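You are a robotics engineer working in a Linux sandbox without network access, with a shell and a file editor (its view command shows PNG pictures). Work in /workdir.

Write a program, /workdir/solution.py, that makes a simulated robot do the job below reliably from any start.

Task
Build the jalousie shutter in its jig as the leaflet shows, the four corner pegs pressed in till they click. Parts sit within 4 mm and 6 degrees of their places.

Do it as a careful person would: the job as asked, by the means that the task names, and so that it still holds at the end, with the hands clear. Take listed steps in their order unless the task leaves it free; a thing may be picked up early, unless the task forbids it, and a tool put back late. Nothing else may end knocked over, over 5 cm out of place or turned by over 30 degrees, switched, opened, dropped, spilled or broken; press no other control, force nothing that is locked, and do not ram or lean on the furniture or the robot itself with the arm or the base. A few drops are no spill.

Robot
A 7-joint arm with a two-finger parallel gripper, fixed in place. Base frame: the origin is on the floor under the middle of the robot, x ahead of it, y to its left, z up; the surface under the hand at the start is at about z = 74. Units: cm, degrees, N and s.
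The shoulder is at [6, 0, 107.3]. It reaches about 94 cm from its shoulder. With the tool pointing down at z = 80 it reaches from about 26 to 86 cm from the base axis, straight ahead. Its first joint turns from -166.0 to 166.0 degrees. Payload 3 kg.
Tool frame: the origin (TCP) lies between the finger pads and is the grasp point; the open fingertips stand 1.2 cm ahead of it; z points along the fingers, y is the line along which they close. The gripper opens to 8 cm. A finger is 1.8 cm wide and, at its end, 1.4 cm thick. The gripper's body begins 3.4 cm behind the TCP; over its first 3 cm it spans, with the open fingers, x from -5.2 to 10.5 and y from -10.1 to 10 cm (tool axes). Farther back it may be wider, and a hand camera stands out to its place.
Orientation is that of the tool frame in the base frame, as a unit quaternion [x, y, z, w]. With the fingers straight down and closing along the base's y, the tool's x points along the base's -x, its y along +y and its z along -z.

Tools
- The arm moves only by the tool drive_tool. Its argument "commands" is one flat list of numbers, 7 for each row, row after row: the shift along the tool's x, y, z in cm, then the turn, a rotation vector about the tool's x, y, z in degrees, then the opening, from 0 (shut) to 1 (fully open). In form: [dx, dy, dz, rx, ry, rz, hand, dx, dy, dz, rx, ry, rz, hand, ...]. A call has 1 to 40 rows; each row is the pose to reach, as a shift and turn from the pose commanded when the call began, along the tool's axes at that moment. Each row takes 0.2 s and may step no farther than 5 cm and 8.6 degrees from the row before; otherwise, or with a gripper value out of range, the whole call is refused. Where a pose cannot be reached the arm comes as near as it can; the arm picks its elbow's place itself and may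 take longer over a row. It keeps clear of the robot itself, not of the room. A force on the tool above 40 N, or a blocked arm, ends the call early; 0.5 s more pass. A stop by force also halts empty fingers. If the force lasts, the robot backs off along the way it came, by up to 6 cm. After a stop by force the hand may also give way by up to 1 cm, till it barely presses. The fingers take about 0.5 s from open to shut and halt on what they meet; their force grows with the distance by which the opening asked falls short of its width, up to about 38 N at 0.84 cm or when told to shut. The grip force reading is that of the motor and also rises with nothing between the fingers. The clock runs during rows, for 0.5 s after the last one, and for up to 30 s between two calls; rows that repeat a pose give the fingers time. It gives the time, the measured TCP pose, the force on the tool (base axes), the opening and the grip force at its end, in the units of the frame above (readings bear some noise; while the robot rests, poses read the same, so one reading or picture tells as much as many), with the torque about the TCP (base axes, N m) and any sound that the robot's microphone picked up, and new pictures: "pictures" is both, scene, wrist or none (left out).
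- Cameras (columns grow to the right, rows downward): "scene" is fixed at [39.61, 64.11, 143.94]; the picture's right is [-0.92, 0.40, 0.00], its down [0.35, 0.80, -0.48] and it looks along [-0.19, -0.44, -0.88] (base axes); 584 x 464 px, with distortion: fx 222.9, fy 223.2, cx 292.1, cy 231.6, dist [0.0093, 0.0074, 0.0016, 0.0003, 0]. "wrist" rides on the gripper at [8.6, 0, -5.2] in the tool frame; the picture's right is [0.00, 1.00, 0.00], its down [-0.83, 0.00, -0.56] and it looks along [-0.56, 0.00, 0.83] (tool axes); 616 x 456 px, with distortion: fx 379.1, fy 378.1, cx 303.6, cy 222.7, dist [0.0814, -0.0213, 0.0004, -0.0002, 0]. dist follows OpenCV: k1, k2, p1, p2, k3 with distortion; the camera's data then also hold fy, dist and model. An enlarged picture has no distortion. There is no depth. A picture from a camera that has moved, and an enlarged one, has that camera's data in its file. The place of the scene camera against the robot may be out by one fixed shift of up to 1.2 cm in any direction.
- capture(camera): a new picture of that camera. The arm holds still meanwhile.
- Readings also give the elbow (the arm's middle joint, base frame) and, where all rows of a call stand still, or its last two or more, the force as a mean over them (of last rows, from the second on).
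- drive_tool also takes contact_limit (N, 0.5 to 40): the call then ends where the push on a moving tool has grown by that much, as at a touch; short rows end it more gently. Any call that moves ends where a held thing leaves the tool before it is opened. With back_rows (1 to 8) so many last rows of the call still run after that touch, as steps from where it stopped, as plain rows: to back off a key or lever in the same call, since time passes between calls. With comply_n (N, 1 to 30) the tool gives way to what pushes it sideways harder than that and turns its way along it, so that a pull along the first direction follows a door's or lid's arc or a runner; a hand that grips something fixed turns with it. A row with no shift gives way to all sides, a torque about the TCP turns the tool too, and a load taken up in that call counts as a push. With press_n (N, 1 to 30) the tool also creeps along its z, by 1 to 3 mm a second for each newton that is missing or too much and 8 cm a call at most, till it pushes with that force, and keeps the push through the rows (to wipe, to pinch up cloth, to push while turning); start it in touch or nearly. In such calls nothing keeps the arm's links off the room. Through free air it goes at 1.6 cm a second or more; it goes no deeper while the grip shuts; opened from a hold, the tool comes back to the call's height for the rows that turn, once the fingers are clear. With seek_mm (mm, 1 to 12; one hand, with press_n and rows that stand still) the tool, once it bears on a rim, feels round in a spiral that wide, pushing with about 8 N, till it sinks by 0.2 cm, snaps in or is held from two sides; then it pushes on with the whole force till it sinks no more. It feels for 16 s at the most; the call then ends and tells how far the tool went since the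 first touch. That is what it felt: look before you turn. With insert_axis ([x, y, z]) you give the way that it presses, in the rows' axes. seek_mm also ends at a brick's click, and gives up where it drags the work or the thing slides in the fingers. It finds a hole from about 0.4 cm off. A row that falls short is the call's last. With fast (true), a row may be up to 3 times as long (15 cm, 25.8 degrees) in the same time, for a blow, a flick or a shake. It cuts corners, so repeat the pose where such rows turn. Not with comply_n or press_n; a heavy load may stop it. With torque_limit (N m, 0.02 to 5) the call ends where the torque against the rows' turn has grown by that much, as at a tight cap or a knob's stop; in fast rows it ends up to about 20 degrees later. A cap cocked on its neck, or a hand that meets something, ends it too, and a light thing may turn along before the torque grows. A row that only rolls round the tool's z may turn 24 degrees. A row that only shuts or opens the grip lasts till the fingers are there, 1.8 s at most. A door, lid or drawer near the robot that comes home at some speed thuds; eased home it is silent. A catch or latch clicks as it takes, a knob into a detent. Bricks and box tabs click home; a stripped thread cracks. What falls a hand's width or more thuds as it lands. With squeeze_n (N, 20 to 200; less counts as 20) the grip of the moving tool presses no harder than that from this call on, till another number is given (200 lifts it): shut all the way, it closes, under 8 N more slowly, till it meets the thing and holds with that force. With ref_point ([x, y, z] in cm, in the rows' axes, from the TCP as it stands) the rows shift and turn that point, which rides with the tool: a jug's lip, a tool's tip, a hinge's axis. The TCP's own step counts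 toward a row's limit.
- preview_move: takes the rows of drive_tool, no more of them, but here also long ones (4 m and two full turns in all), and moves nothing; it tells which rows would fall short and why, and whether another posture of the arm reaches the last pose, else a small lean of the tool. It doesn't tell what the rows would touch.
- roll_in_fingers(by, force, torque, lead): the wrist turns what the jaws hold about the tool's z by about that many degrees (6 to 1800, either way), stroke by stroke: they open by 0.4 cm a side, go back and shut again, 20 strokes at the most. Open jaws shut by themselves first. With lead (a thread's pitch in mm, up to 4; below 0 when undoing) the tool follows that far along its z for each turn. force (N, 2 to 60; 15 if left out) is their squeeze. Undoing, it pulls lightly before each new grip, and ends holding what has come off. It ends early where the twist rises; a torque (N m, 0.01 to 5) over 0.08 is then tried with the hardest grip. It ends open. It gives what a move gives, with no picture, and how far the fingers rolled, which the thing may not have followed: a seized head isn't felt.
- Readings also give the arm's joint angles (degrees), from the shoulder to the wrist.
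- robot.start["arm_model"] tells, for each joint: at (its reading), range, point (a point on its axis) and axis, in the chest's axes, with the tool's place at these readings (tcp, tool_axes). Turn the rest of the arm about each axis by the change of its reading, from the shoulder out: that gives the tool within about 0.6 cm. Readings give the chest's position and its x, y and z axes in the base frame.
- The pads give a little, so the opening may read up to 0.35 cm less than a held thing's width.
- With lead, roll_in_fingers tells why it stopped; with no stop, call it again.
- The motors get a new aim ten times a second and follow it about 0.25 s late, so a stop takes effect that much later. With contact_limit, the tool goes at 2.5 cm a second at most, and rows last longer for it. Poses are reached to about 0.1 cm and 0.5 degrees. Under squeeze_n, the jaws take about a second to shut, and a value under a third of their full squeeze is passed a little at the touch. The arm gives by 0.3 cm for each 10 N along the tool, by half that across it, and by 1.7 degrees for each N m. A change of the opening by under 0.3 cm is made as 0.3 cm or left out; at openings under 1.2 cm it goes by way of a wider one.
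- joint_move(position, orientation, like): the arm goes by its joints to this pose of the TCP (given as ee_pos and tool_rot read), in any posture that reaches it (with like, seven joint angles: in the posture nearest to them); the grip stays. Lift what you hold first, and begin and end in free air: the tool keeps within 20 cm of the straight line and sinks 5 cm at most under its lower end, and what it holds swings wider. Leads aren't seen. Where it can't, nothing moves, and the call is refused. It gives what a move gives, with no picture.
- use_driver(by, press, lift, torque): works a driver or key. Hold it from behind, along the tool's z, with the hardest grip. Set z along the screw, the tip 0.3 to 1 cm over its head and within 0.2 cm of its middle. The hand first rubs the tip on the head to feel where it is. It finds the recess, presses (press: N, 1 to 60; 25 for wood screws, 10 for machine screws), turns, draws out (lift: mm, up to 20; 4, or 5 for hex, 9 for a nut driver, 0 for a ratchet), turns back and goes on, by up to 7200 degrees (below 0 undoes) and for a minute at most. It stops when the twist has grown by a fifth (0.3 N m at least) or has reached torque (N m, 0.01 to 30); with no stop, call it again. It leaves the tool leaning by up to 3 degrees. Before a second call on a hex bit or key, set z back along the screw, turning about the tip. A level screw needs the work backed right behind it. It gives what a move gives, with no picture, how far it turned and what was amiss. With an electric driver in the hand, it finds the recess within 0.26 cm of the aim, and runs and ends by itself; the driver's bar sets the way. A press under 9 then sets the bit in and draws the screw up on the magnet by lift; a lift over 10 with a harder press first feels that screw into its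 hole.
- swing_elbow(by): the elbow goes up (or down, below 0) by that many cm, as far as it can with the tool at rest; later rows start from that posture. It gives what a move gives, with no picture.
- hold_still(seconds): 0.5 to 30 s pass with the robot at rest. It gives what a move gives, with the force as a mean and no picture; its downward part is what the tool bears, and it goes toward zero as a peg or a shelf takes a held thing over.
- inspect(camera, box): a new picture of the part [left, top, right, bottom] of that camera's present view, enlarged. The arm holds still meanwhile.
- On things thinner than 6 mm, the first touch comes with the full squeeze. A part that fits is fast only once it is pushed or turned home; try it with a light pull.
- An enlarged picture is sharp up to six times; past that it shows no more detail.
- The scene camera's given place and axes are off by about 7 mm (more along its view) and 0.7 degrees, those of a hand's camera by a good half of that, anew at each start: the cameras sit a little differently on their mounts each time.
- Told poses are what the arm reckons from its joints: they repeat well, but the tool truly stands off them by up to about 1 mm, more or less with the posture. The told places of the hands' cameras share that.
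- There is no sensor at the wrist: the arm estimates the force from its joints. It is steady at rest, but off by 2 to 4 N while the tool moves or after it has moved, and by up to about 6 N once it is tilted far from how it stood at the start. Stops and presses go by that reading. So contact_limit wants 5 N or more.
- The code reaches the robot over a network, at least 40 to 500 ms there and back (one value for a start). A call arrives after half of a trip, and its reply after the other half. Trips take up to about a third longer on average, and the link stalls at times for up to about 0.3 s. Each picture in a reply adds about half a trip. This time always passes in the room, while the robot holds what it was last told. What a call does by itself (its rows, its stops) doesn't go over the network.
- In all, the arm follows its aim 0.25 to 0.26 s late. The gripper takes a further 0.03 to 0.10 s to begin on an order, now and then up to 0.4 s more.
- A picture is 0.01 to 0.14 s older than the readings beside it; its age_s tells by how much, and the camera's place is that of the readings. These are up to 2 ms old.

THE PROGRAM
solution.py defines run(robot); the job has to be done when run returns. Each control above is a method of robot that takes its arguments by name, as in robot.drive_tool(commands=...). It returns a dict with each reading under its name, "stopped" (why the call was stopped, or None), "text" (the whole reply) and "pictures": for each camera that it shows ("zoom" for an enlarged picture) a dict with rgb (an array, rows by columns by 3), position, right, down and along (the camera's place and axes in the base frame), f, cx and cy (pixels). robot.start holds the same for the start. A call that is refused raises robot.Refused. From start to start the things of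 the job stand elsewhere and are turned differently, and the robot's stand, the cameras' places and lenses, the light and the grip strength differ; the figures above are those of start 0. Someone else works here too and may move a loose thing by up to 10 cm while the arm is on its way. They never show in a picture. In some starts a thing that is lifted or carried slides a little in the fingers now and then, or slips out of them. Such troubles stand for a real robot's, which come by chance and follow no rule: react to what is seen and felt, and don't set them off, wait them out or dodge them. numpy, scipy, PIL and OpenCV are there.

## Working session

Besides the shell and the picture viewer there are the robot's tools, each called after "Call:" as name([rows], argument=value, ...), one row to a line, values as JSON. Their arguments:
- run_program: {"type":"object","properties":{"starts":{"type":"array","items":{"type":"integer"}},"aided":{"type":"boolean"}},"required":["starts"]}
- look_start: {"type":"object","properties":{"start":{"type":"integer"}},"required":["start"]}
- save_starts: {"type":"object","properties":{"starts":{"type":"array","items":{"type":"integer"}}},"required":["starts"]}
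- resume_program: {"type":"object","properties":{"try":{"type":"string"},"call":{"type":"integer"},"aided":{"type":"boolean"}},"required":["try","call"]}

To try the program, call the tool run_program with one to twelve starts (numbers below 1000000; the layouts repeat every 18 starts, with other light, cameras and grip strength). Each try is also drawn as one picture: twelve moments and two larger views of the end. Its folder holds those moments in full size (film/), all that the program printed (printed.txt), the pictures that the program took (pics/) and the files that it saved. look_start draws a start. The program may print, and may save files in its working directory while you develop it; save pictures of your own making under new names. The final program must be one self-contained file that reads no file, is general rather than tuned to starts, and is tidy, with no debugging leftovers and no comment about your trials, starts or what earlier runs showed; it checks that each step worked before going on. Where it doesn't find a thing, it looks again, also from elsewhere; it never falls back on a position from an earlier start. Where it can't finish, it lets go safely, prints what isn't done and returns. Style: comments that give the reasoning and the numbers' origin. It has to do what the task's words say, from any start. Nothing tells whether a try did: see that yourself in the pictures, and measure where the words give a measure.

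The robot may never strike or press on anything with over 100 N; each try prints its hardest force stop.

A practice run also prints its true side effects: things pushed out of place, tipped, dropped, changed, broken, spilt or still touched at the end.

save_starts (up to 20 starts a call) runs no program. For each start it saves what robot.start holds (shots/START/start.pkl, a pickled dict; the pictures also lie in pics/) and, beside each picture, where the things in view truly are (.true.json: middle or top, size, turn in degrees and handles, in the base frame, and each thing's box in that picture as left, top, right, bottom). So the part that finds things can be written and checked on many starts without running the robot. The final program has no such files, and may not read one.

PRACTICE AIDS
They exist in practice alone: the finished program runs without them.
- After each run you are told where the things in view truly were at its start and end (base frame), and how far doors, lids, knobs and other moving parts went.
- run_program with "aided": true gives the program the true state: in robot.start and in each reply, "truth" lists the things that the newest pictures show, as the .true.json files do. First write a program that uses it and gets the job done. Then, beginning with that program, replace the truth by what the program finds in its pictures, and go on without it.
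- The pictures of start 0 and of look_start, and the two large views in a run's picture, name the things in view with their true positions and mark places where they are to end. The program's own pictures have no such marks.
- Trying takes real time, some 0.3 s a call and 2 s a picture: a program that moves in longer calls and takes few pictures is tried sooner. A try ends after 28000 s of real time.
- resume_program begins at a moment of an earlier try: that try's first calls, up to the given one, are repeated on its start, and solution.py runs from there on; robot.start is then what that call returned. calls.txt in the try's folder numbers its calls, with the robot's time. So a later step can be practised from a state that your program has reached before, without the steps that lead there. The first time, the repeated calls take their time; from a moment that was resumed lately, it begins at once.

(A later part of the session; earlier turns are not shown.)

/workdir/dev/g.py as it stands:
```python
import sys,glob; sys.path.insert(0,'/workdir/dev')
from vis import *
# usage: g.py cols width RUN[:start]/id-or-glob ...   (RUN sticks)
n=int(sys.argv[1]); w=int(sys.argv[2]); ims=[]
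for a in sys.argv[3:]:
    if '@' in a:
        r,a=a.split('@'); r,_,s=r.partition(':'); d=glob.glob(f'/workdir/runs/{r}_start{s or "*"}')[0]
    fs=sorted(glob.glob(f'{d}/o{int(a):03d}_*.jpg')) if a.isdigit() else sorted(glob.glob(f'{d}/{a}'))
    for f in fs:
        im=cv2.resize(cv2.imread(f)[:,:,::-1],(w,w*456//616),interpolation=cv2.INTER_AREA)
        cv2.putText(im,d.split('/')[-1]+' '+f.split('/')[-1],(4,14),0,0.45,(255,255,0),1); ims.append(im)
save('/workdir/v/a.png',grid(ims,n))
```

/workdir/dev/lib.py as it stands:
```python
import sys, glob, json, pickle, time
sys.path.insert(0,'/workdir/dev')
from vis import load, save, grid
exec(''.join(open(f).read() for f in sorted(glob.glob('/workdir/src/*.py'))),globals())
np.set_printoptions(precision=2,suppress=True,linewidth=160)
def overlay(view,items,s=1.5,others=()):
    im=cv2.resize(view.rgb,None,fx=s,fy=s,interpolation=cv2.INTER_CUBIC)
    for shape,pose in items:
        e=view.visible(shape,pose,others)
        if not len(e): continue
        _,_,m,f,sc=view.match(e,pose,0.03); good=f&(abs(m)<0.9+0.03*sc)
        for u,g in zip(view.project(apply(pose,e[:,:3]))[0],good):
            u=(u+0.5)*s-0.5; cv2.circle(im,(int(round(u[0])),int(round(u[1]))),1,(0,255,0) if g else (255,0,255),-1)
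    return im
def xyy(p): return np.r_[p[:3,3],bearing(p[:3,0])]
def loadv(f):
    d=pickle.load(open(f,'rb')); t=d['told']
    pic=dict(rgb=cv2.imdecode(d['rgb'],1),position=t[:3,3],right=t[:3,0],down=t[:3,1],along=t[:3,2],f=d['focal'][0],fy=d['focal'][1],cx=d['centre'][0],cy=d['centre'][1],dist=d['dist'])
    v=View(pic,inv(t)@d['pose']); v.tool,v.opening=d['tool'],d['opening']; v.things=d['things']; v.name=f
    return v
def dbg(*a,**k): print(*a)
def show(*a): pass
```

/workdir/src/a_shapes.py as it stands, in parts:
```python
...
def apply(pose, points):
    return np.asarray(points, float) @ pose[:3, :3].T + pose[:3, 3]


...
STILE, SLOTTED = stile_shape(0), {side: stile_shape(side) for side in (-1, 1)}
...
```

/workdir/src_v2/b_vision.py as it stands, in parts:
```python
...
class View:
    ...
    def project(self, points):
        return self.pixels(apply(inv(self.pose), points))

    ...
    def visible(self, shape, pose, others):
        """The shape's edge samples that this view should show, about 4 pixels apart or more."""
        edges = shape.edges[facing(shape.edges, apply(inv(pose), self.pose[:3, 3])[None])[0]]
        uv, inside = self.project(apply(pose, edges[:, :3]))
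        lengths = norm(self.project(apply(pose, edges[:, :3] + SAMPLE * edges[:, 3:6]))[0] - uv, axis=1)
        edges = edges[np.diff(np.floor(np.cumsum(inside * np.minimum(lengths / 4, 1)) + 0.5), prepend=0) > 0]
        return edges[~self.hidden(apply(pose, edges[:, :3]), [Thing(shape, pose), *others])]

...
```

Call:
run_program(starts=[1,4])

```text
start 1: the program ran to its end; ended at 248 s after 65 calls; force stops 0; side effects: none; picture: runs/022_start1/film.png
truly, at the start (base frame, cm): short blue rail middle [49.0, 21.2, 75.9], turned 35.0 degrees; slotted blue stile middle [22.7, 68.3, 75.9], turned 51.0 degrees; dark blue cover strip middle [16.5, 80.7, 74.5], turned 45.0 degrees; short blue rail middle [58.6, 27.2, 75.9], turned 40.0 degrees; slotted blue stile middle [16.7, 72.4, 75.9], turned 46.0 degrees; dark blue cover strip middle [5.9, 83.8, 74.5], turned 52.0 degrees; white slat middle [65.2, 38.8, 76.7], turned -45.0 degrees; white slat middle [66.9, 37.1, 76.7], turned -45.0 degrees; white slat middle [68.6, 35.4, 76.7], turned -45.0 degrees; white slat middle [70.3, 33.7, 76.7], turned -45.0 degrees; white slat middle [72.0, 32.0, 76.7], turned -45.0 degrees; white slat middle [73.7, 30.3, 76.7], turned -45.0 degrees; white slat middle [75.4, 28.6, 76.7], turned -45.0 degrees; white slat middle [77.1, 26.9, 76.7], turned -45.0 degrees; white slat middle [78.8, 25.2, 76.7], turned -45.0 degrees; corner peg middle [22.8, 53.6, 77.3], turned -52.0 degrees
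truly, at the end (base frame, cm): short blue rail middle [51.9, 44.3, 76.8], turned -45.0 degrees; slotted blue stile middle [22.3, 73.6, 75.4], turned 47.0 degrees; dark blue cover strip middle [16.5, 80.7, 74.5], turned 45.0 degrees; short blue rail middle [30.2, 66.0, 76.8], turned 135.0 degrees; slotted blue stile middle [16.5, 72.6, 75.9], turned 47.0 degrees; dark blue cover strip middle [5.9, 83.8, 74.5], turned 52.0 degrees; white slat middle [65.2, 38.8, 76.7], turned -45.0 degrees; white slat middle [70.3, 33.7, 76.7], turned -45.0 degrees; white slat middle [72.0, 32.0, 76.7], turned -45.0 degrees; white slat middle [73.7, 30.3, 76.7], turned -45.0 degrees; white slat middle [75.4, 28.6, 76.7], turned -45.0 degrees; white slat middle [77.1, 26.9, 76.7], turned -45.0 degrees; white slat middle [78.8, 25.2, 76.7], turned -45.0 degrees; corner peg middle [22.8, 53.6, 77.3], turned -52.0 degrees; corner peg middle [25.3, 50.5, 77.3], turned -52.0 degrees; corner peg middle [27.8, 47.3, 77.3], turned -52.0 degrees
Looking again, as it was dropped on purpose.
MISHAP t 64.9 pic 6 at [  -1.17   -3.99   11.28 -160.08]
hunt rail 0.96 [  -1.03    1.2     1.8     0.04    0.44 -158.49]
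Looking again, as it was dropped on purpose.
MISHAP t 182.8 pic 31 at [-20.61   0.05  12.34 -89.58]
hunt stile 0.96 [-26.33  -0.21   0.47  69.48 -67.41 -68.52]
Looking again, as the fingers can not get at the stile.
MISHAP t 213.2 pic 36 at [-17.94   0.94  23.45   8.49]
Looking again, as the fingers can not get at the stile.
MISHAP t 213.2 pic 36 at [-17.94   0.94  23.45   8.49]
Looking again, as the fingers can not get at the stile.
MISHAP t 213.2 pic 36 at [-17.94   0.94  23.45   8.49]
Looking again, as the fingers can not get at the stile.
MISHAP t 213.2 pic 36 at [-17.94   0.94  23.45   8.49]
Looking again, as the fingers can not get at the stile.
MISHAP t 213.2 pic 36 at [-17.94   0.94  23.45   8.49]
Looking again, as the fingers can not get at the stile.
MISHAP t 213.2 pic 36 at [-17.94   0.94  23.45   8.49]
Looking again, as the fingers can not get at the stile.
MISHAP t 213.2 pic 36 at [-17.94   0.94  23.45   8.49]
Looking again, as the fingers can not get at the stile.
MISHAP t 213.2 pic 36 at [-17.94   0.94  23.45   8.49]
Looking again, as the fingers can not get at the stile.
MISHAP t 213.2 pic 36 at [-17.94   0.94  23.45   8.49]
Looking again, as the fingers can not get at the stile.
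MISHAP t 213.2 pic 36 at [-17.94   0.94  23.45   8.49]
Giving up, as the tries for the stiles are used up.
last [0.99, 0.99]
Not done: 2 stile(s) not fitted; 9 slat(s) not fitted; 2 cover strip(s) not fitted; 4 peg(s) not fitted.
end 247.9 58

start 4: the program ran to its end; ended at 687 s after 193 calls; force stops 0; side effects: none; picture: runs/022_start4/film.png
truly, at the start (base frame, cm): short blue rail middle [50.9, -22.5, 75.9], turned 1.0 degrees; slotted blue stile middle [69.9, 33.4, 75.9], turned -1.0 degrees; dark blue cover strip middle [64.0, 45.7, 74.5], turned -2.0 degrees; short blue rail middle [57.3, -21.6, 75.9], turned -4.0 degrees; slotted blue stile middle [67.3, 40.1, 75.9], turned 0.0 degrees; dark blue cover strip middle [69.9, 56.4, 74.5], turned -16.0 degrees; white slat middle [69.2, -13.5, 76.7], turned -84.0 degrees; white slat middle [69.5, -15.9, 76.7], turned -84.0 degrees; white slat middle [69.7, -18.3, 76.7], turned -84.0 degrees; white slat middle [69.9, -20.7, 76.7], turned -84.0 degrees; white slat middle [70.2, -23.1, 76.7], turned -84.0 degrees; white slat middle [70.4, -25.5, 76.7], turned -84.0 degrees; white slat middle [70.6, -27.9, 76.7], turned -84.0 degrees; white slat middle [70.9, -30.3, 76.7], turned -84.0 degrees; white slat middle [71.1, -32.6, 76.7], turned -84.0 degrees; corner peg middle [49.2, 14.3, 77.3], turned -81.0 degrees
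truly, at the end (base frame, cm): short blue rail middle [67.9, -5.4, 76.8], turned -90.0 degrees; slotted blue stile middle [52.6, -18.1, 75.4], turned 90.0 degrees; dark blue cover strip middle [64.0, 45.7, 74.5], turned -2.0 degrees; short blue rail middle [68.0, 25.4, 76.8], turned 90.0 degrees; slotted blue stile middle [76.6, 10.0, 76.8], turned -90.0 degrees; dark blue cover strip middle [69.9, 56.4, 74.5], turned -16.0 degrees; white slat middle [69.2, -13.5, 76.7], turned -84.0 degrees; white slat middle [69.5, -15.9, 76.7], turned -84.0 degrees; white slat middle [69.7, -18.3, 76.7], turned -84.0 degrees; white slat middle [69.9, -20.7, 76.7], turned -84.0 degrees; white slat middle [70.2, -23.1, 76.7], turned -84.0 degrees; white slat middle [70.4, -25.5, 76.7], turned -84.0 degrees; white slat middle [70.6, -27.9, 76.7], turned -84.0 degrees; white slat middle [70.9, -30.3, 76.7], turned -84.0 degrees; white slat middle [71.1, -32.6, 76.7], turned -84.0 degrees; corner peg middle [49.2, 14.3, 77.3], turned -81.0 degrees
ped on purpose.
MISHAP t 67.4 pic 6 at [  -1.4    -4.06   11.45 -159.93]
hunt rail 0.97 [  -0.4     0.32    1.85   -0.09    0.46 -168.56]
Looking again, as it was dropped on purpose.
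MISHAP t 181.3 pic 31 at [-20.73   0.02  12.4  -89.65]
hunt stile 0.87 [-22.42   0.46   0.52 -69.4   69.05 -69.07]
stand up stile 90 [ -24.31    0.45   -1.   -179.7 ]
Looking again, as the stile had fallen over and had to be turned.
MISHAP t 230.8 pic 37 at [-23.45   0.47   8.46   0.47]
hunt stile 0.88 [-22.89   0.44   0.48  68.91  69.56  69.78]
stand up stile 270 [ -24.78    0.42   -1.   -179.45]
Looking again, as the stile had fallen over and had to be turned.
MISHAP t 274.3 pic 43 at [-23.92   0.46   8.54   0.31]
hunt stile 0.87 [-23.33   0.43   0.49  68.94  69.46  69.74]
stand up stile 270 [ -25.22    0.41   -1.   -179.54]
Looking again, as the stile had fallen over and had to be turned.
MISHAP t 317.5 pic 49 at [-24.38   0.37   8.56   0.47]
hunt stile 0.81 [-23.74   0.41   0.5   69.11  69.53  69.65]
Looking again, as the stile is no longer where it was.
MISHAP t 354.9 pic 55 at [-23.76   0.38   7.03 -89.56]
hunt stile 0.81 [-23.74   0.43   0.51  68.96  69.53  69.64]
Looking again, as the stile is no longer where it was.
MISHAP t 395.5 pic 61 at [-23.78   0.43   7.   -89.56]
hunt stile 0.83 [-23.72   0.41   0.5  -69.39  68.83 -69.07]
Looking again, as the stile is no longer where it was.
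MISHAP t 435.6 pic 67 at [-23.78   0.45   7.04 -89.67]
hunt stile 0.81 [-23.75   0.42   0.5   69.04  69.57  69.62]
Looking again, as the stile is no longer where it was.
MISHAP t 476.6 pic 73 at [-23.75   0.41   7.   -89.56]
hunt stile 0.81 [-23.73   0.41   0.55  68.99  69.56  69.59]
stand up stile 270 [ 28. -16.  -1. -90.]
Looking again, as the stile had fallen over and had to be turned.
MISHAP t 562.0 pic 83 at [ 28.   -15.12   8.49 -89.9 ]
hunt stile 0.88 [  28.04  -14.52    0.45    0.26 -126.57 -127.73]
stand up stile 270 [ 28.05 -16.41  -1.   -89.76]
Looking again, as the stile had fallen over and had to be turned.
MISHAP t 644.8 pic 98 at [ 28.02 -15.6    8.54 -89.9 ]
hunt stile 0.84 [ 28.05 -14.99   0.49 -89.49  -0.22   0.13]
stand up stile 90 [ 28.06 -16.88  -1.   -89.78]
Looking again, as the stile had fallen over and had to be turned.
MISHAP t 682.5 pic 104 at [ 28.1  -16.04   8.47 -89.67]
Giving up, as the tries for the stiles are used up.
last [1.0, 0.97, 0.99]
Not done: 1 stile(s) not fitted; 9 slat(s) not fitted; 2 cover strip(s) not fitted; 4 peg(s) not fitted.
end 687.4 78
```

```bash
cd /workdir; grep -B3 "MISHAP t 354.9" runs/022_start4/log.txt | cut -c1-200; python3 dev/g.py 3 500 022:1@34 022:4@37 55
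```

```text
  t=354.9 [68.41 33.71 82.04] miss [-0.03 -0.02  0.01  0.38  0.09  0.03] F [0.2, -1.0, -1.8] op 4.79 0.0 j [34 47 -7 87  8 47 24] {'pictures': 'wrist'}  
track stile [-0.   -0.   -0.    0.    0.03  0.  ] 0.0
  [ o055_close ]
MISHAP t 354.9 pic 55 at [-23.76   0.38   7.03 -89.56]
```

View /workdir/v/a.png

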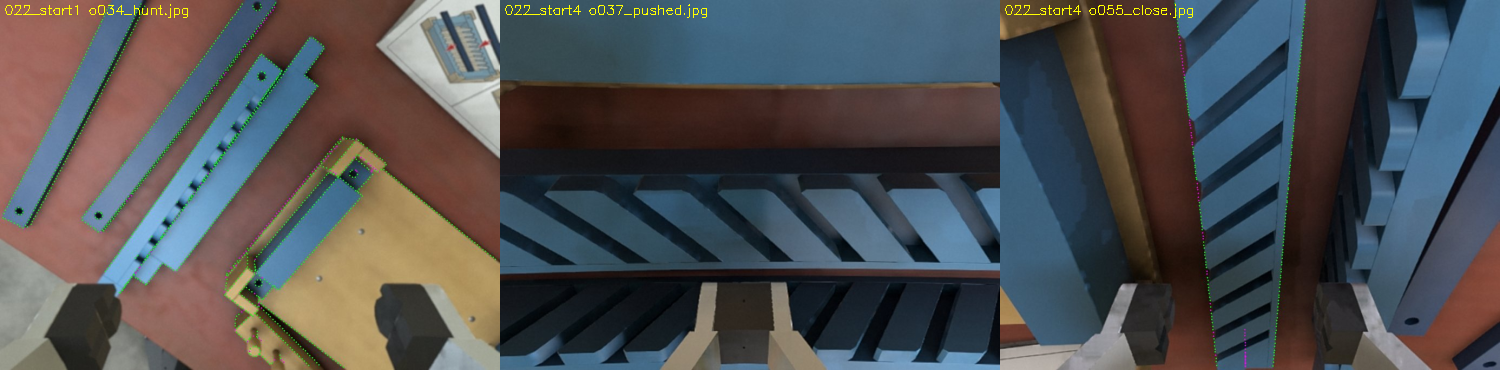

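```bash
cd /workdir/dev; cat > t4.py <<'EOF'
from lib import *
v=loadv('../runs/022_start4/o055_close.pkl'); pose=v.things[0][1]
e=v.visible(STILE,pose,()); a=e[abs(e[:,3])<0.99]; print(len(e),len(a)); print(a[:,:6]); print(v.project(apply(pose,a[:,:3]))[0]); print(apply(inv(v.pose)@pose,a[:,:3]))
EOF
python3 t4.py | head -50
```

```text
242 14
[[17.   -1.35  0.    0.    1.    0.  ]
 [17.   -1.05  0.    0.    1.    0.  ]
 [17.   -0.85  0.    0.    1.    0.  ]
 [17.   -0.55  0.    0.    1.    0.  ]
 [17.   -0.35  0.    0.    1.    0.  ]
 [15.74  0.1   0.   -0.22  0.97  0.  ]
 [15.4   0.44  0.   -0.97  0.22  0.  ]
 [15.02  0.35  0.   -0.78 -0.62  0.  ]
 [14.89  0.2   0.   -0.43 -0.9   0.  ]
 [14.85  0.    0.   -0.   -1.    0.  ]
 [14.95 -0.28  0.    0.62 -0.78  0.  ]
 [15.5  -0.41  0.    0.9   0.43 -0.  ]
 [15.65 -0.28  0.    0.62  0.78 -0.  ]
 [15.74 -0.1   0.    0.22  0.97 -0.  ]]
[[301.65 434.13]
 [301.67 438.97]
 [301.68 442.25]
 [301.69 447.26]
 [301.7  450.66]
 [301.61 448.09]
 [301.6  451.31]
 [301.56 446.42]
 [301.54 442.48]
 [301.52 438.6 ]
 [301.52 434.55]
 [301.56 437.16]
 [301.58 440.66]
 [301.6  444.54]]
[[-0.13 14.02 25.65]
 [-0.13 14.19 25.4 ]
 [-0.12 14.3  25.23]
 [-0.12 14.47 24.99]
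 [-0.12 14.58 24.82]
 [-0.12 13.79 23.74]
 [-0.12 13.71 23.27]
 [-0.12 13.34 23.12]
 [-0.12 13.15 23.18]
 [-0.12 13.   23.32]
 [-0.13 12.93 23.61]
 [-0.12 13.31 24.02]
 [-0.12 13.51 24.  ]
 [-0.12 13.68 23.9 ]]
```

```bash
cd /workdir && ls && wc -l src/* && cat dev/build.py dev/hooks.py dev/d1.py dev/sub.py
```

```text
dev
pics
runs
shots
solution.py
src
src_v1
src_v2
start0
v
  283 src/a_shapes.py
  430 src/b_vision.py
  181 src/c_arm.py
  208 src/d_job.py
  276 src/e_hands.py
  340 src/f_build.py
 1718 total
import sys, glob, re
final='final' in sys.argv
s=''.join(open(f).read() for f in sorted(glob.glob('/workdir/src/*.py')))
if final:
    s=''.join(l for l in s.splitlines(True) if not l.rstrip().endswith('#DBG'))
else:
    s+=open('/workdir/dev/hooks.py').read()
    for a in sys.argv[1:]:
        if a.startswith('R:'):
            import base64,pickle
            run,k=a[2:].split(':'); d=glob.glob(f'/workdir/runs/{run}_*')[0]; raw=open(f'{d}/state{int(k):02d}.pkl','rb').read(); t=pickle.loads(raw)['t']
            print('resume',d.split('/')[-1],[l for l in open(d+'/calls.txt') if abs(float(l.split()[1])-t)<0.11])
            s+=f'\nRESUME={base64.b64encode(raw)!r}\n'; continue
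        s+='\n'+(open(a).read() if a.endswith('.py') else a)+'\n'
open('/workdir/solution.py','w').write(s.rstrip()+'\n')
compile(s,'solution.py','exec'); print(len(s.splitlines()),'lines')

# ---- dev hooks ----
import pickle, time, base64
np.set_printoptions(precision=2, suppress=True, linewidth=200)
_LOG = open('log.txt', 'w')
_N = [0, 0]
def dbg(*a, loud=False):
    print(*a, file=_LOG, flush=True)
    if loud: print(*a)
def log_call(arm, goal, options):
    r = arm.reply; _N[0] += 1
    snd = [l for l in r['text'].split('\n') if not l.startswith(('mean force','time_s','ee_pos','tool_rot','force','torque','opening','grip_force','joint','elbow','chest','picture'))]
    dbg(f"  t={r['time_s']:.1f}", np.array(r['ee_pos']), 'miss', offset(arm.pose, goal), 'F', r['force'], 'op', r['opening'], r['grip_force'],
        'j', np.round(r['joint angles']).astype(int), {k: v for k, v in options.items()}, r['stopped'] or '', snd or '')
def overlay(view, items, s=1.5, others=()):
    im = cv2.resize(view.rgb, None, fx=s, fy=s, interpolation=cv2.INTER_CUBIC)
    for k, (shape, pose) in enumerate(items):
        e = view.visible(shape, pose, list(others) + [Thing(*it) for j, it in enumerate(items) if j != k])
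        if not len(e): continue
        _, _, m, f, sc = view.match(e, pose, 0.03); good = f & (abs(m) < 0.9 + 0.03 * sc)
        for u, g in zip(view.project(apply(pose, e[:, :3]))[0], good):
            u = (u + 0.5) * s - 0.5; cv2.circle(im, (int(round(u[0])), int(round(u[1]))), 1, (0, 255, 0) if g else (255, 0, 255), -1)
    return im
def show(tag, view, things):
    _N[1] += 1; name = f'o{_N[1]:03d}_{tag}'.replace(' ', '_')
    cv2.imwrite(name + '.jpg', overlay(view, [(t.shape, t.pose) for t in things])[:, :, ::-1], [cv2.IMWRITE_JPEG_QUALITY, 85])
    pickle.dump(dict(rgb=cv2.imencode('.png', view.rgb)[1], told=view.told, pose=view.pose, focal=view.focal, centre=view.centre, dist=view.dist, tool=view.tool, opening=view.opening,
                     things=[(t.shape.name, t.pose) for t in things]), open(name + '.pkl', 'wb'))
    dbg('  [', name, ']')
def xyy(p): return np.r_[p[:3, 3], bearing(p[:3, 0])]
RESUME=None; STOP=99; BEFORE={}
_NAMES={'RAIL':RAIL,'STRIP':STRIP,'SLAT':SLAT,'PEG':PEG,'JIG':JIG,'S1':SLOTTED[1],'S-1':SLOTTED[-1],'S0':STILE}
class _Stop(Exception): pass
_STEP=[0]
def step_begins(b,kind):
    k=len(b.bench.built); n=b.bench; names={id(v):k for k,v in _NAMES.items()}
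    f=lambda ts:[(names.get(id(t.shape),t.shape.name),t.pose) for t in ts]
    pickle.dump(dict(k=k,t=b.arm.reply['time_s'],jig=n.jig.pose,built=f(n.built),loose=f(n.loose),emptied=f(n.emptied),mount=b.arm.mount,shifts=b.arm.camera_shifts,seats=[n.seats[SLAT],n.seats[PEG]],
        area=n.area,aim=b.arm.aim,asked=b.arm.asked,shoulder=b.arm.shoulder),open(f'state{_STEP[0]:02d}.pkl','wb'))
    dbg('=== step',k,kind.name,b.arm.reply['time_s'],'state',_STEP[0]); _STEP[0]+=1
    if k>=STOP: raise _Stop()
    if BEFORE.get(k): BEFORE[k].pop(0)(b)
def load_state(b):
    d=pickle.loads(base64.b64decode(RESUME)); b.bench.table=d['jig'][2,3]-PLATE
    n=b.bench; n.jig=Thing(JIG,d['jig']); n.seats={SLAT:d['seats'][0],PEG:d['seats'][1]}
    f=lambda ts:[Thing(_NAMES[k] if k in _NAMES else holder_shape(SLAT if k=='rack' else PEG,n.seats[SLAT if k=='rack' else PEG]),p) for k,p in ts]
    n.built,n.loose,n.emptied=f(d['built']),f(d['loose']),f(d.get('emptied',[])); a=b.arm; a.mount,a.camera_shifts,a.aim,a.asked,a.shoulder=d['mount'],d['shifts'],d['aim'],d['asked'],d['shoulder']
    n.area=d['area']
def drop(kind, place, roll=0):
    """dev: takes a part of this kind and lets it go at a jig-frame pose"""
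    def go(b):
        b.fetch(kind, lambda shape: [place, place @ turn(z=180)])
        b.arm.travel(b.hands.tool_for(place), b.hands.floor())
        b.arm.set_opening(7.0); b.arm.withdraw(3)
        raise Mishap('it was dropped on purpose')
    return go

def zoom(arm, view, points, tag):
    uv=view.project(np.array(points))[0]; c=uv.mean(0); h=min(220,max(abs(uv-c).max()+15,40))
    c=np.clip(c,(h*1.35,h),(616-h*1.35,456-h))
    r=arm.robot.inspect(camera='wrist',box=[int(c[0]-h*1.35),int(c[1]-h),int(c[0]+h*1.35),int(c[1]+h)])
    p=r['pictures']['zoom']; dbg('zoom',{k:(v if k!='rgb' else np.shape(v)) for k,v in p.items()})
    v=View({**p,'position':p['position']-np.median(arm.camera_shifts,axis=0)},arm.mount); v.tool,v.opening=view.tool,view.opening
    show(tag,v,[])
BEFORE={0:[drop(RAIL, shift(0,0,9)@turn(z=20)@turn(x=55))], 2:[drop(STILE, shift(-24,0,10)@turn(z=90)@turn(x=55))], 4:[drop(SLAT, shift(3,0,9)@turn(z=70)@turn(x=30))], 5:[drop(SLAT, shift(25,-15,7)@turn(z=20)@turn(x=20))]}
STOP=7
def sub(f, a, b, n=1):
    import glob
    p = glob.glob(f'/workdir/src/{f}_*.py')[0] if len(f) == 1 else f
    s = open(p).read()
    assert s.count(a) >= 1, ('missing', f, a[:70])
    assert n != 1 or s.count(a) == 1, ('many', f, a[:70])
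    open(p, 'w').write(s.replace(a, b))
def between(f, a, b, new):
    import glob
    p = glob.glob(f'/workdir/src/{f}_*.py')[0] if len(f) == 1 else f
    s = open(p).read(); i = s.index(a); j = s.index(b, i) if b else len(s)
    open(p, 'w').write(s[:i] + new + s[j:])
```

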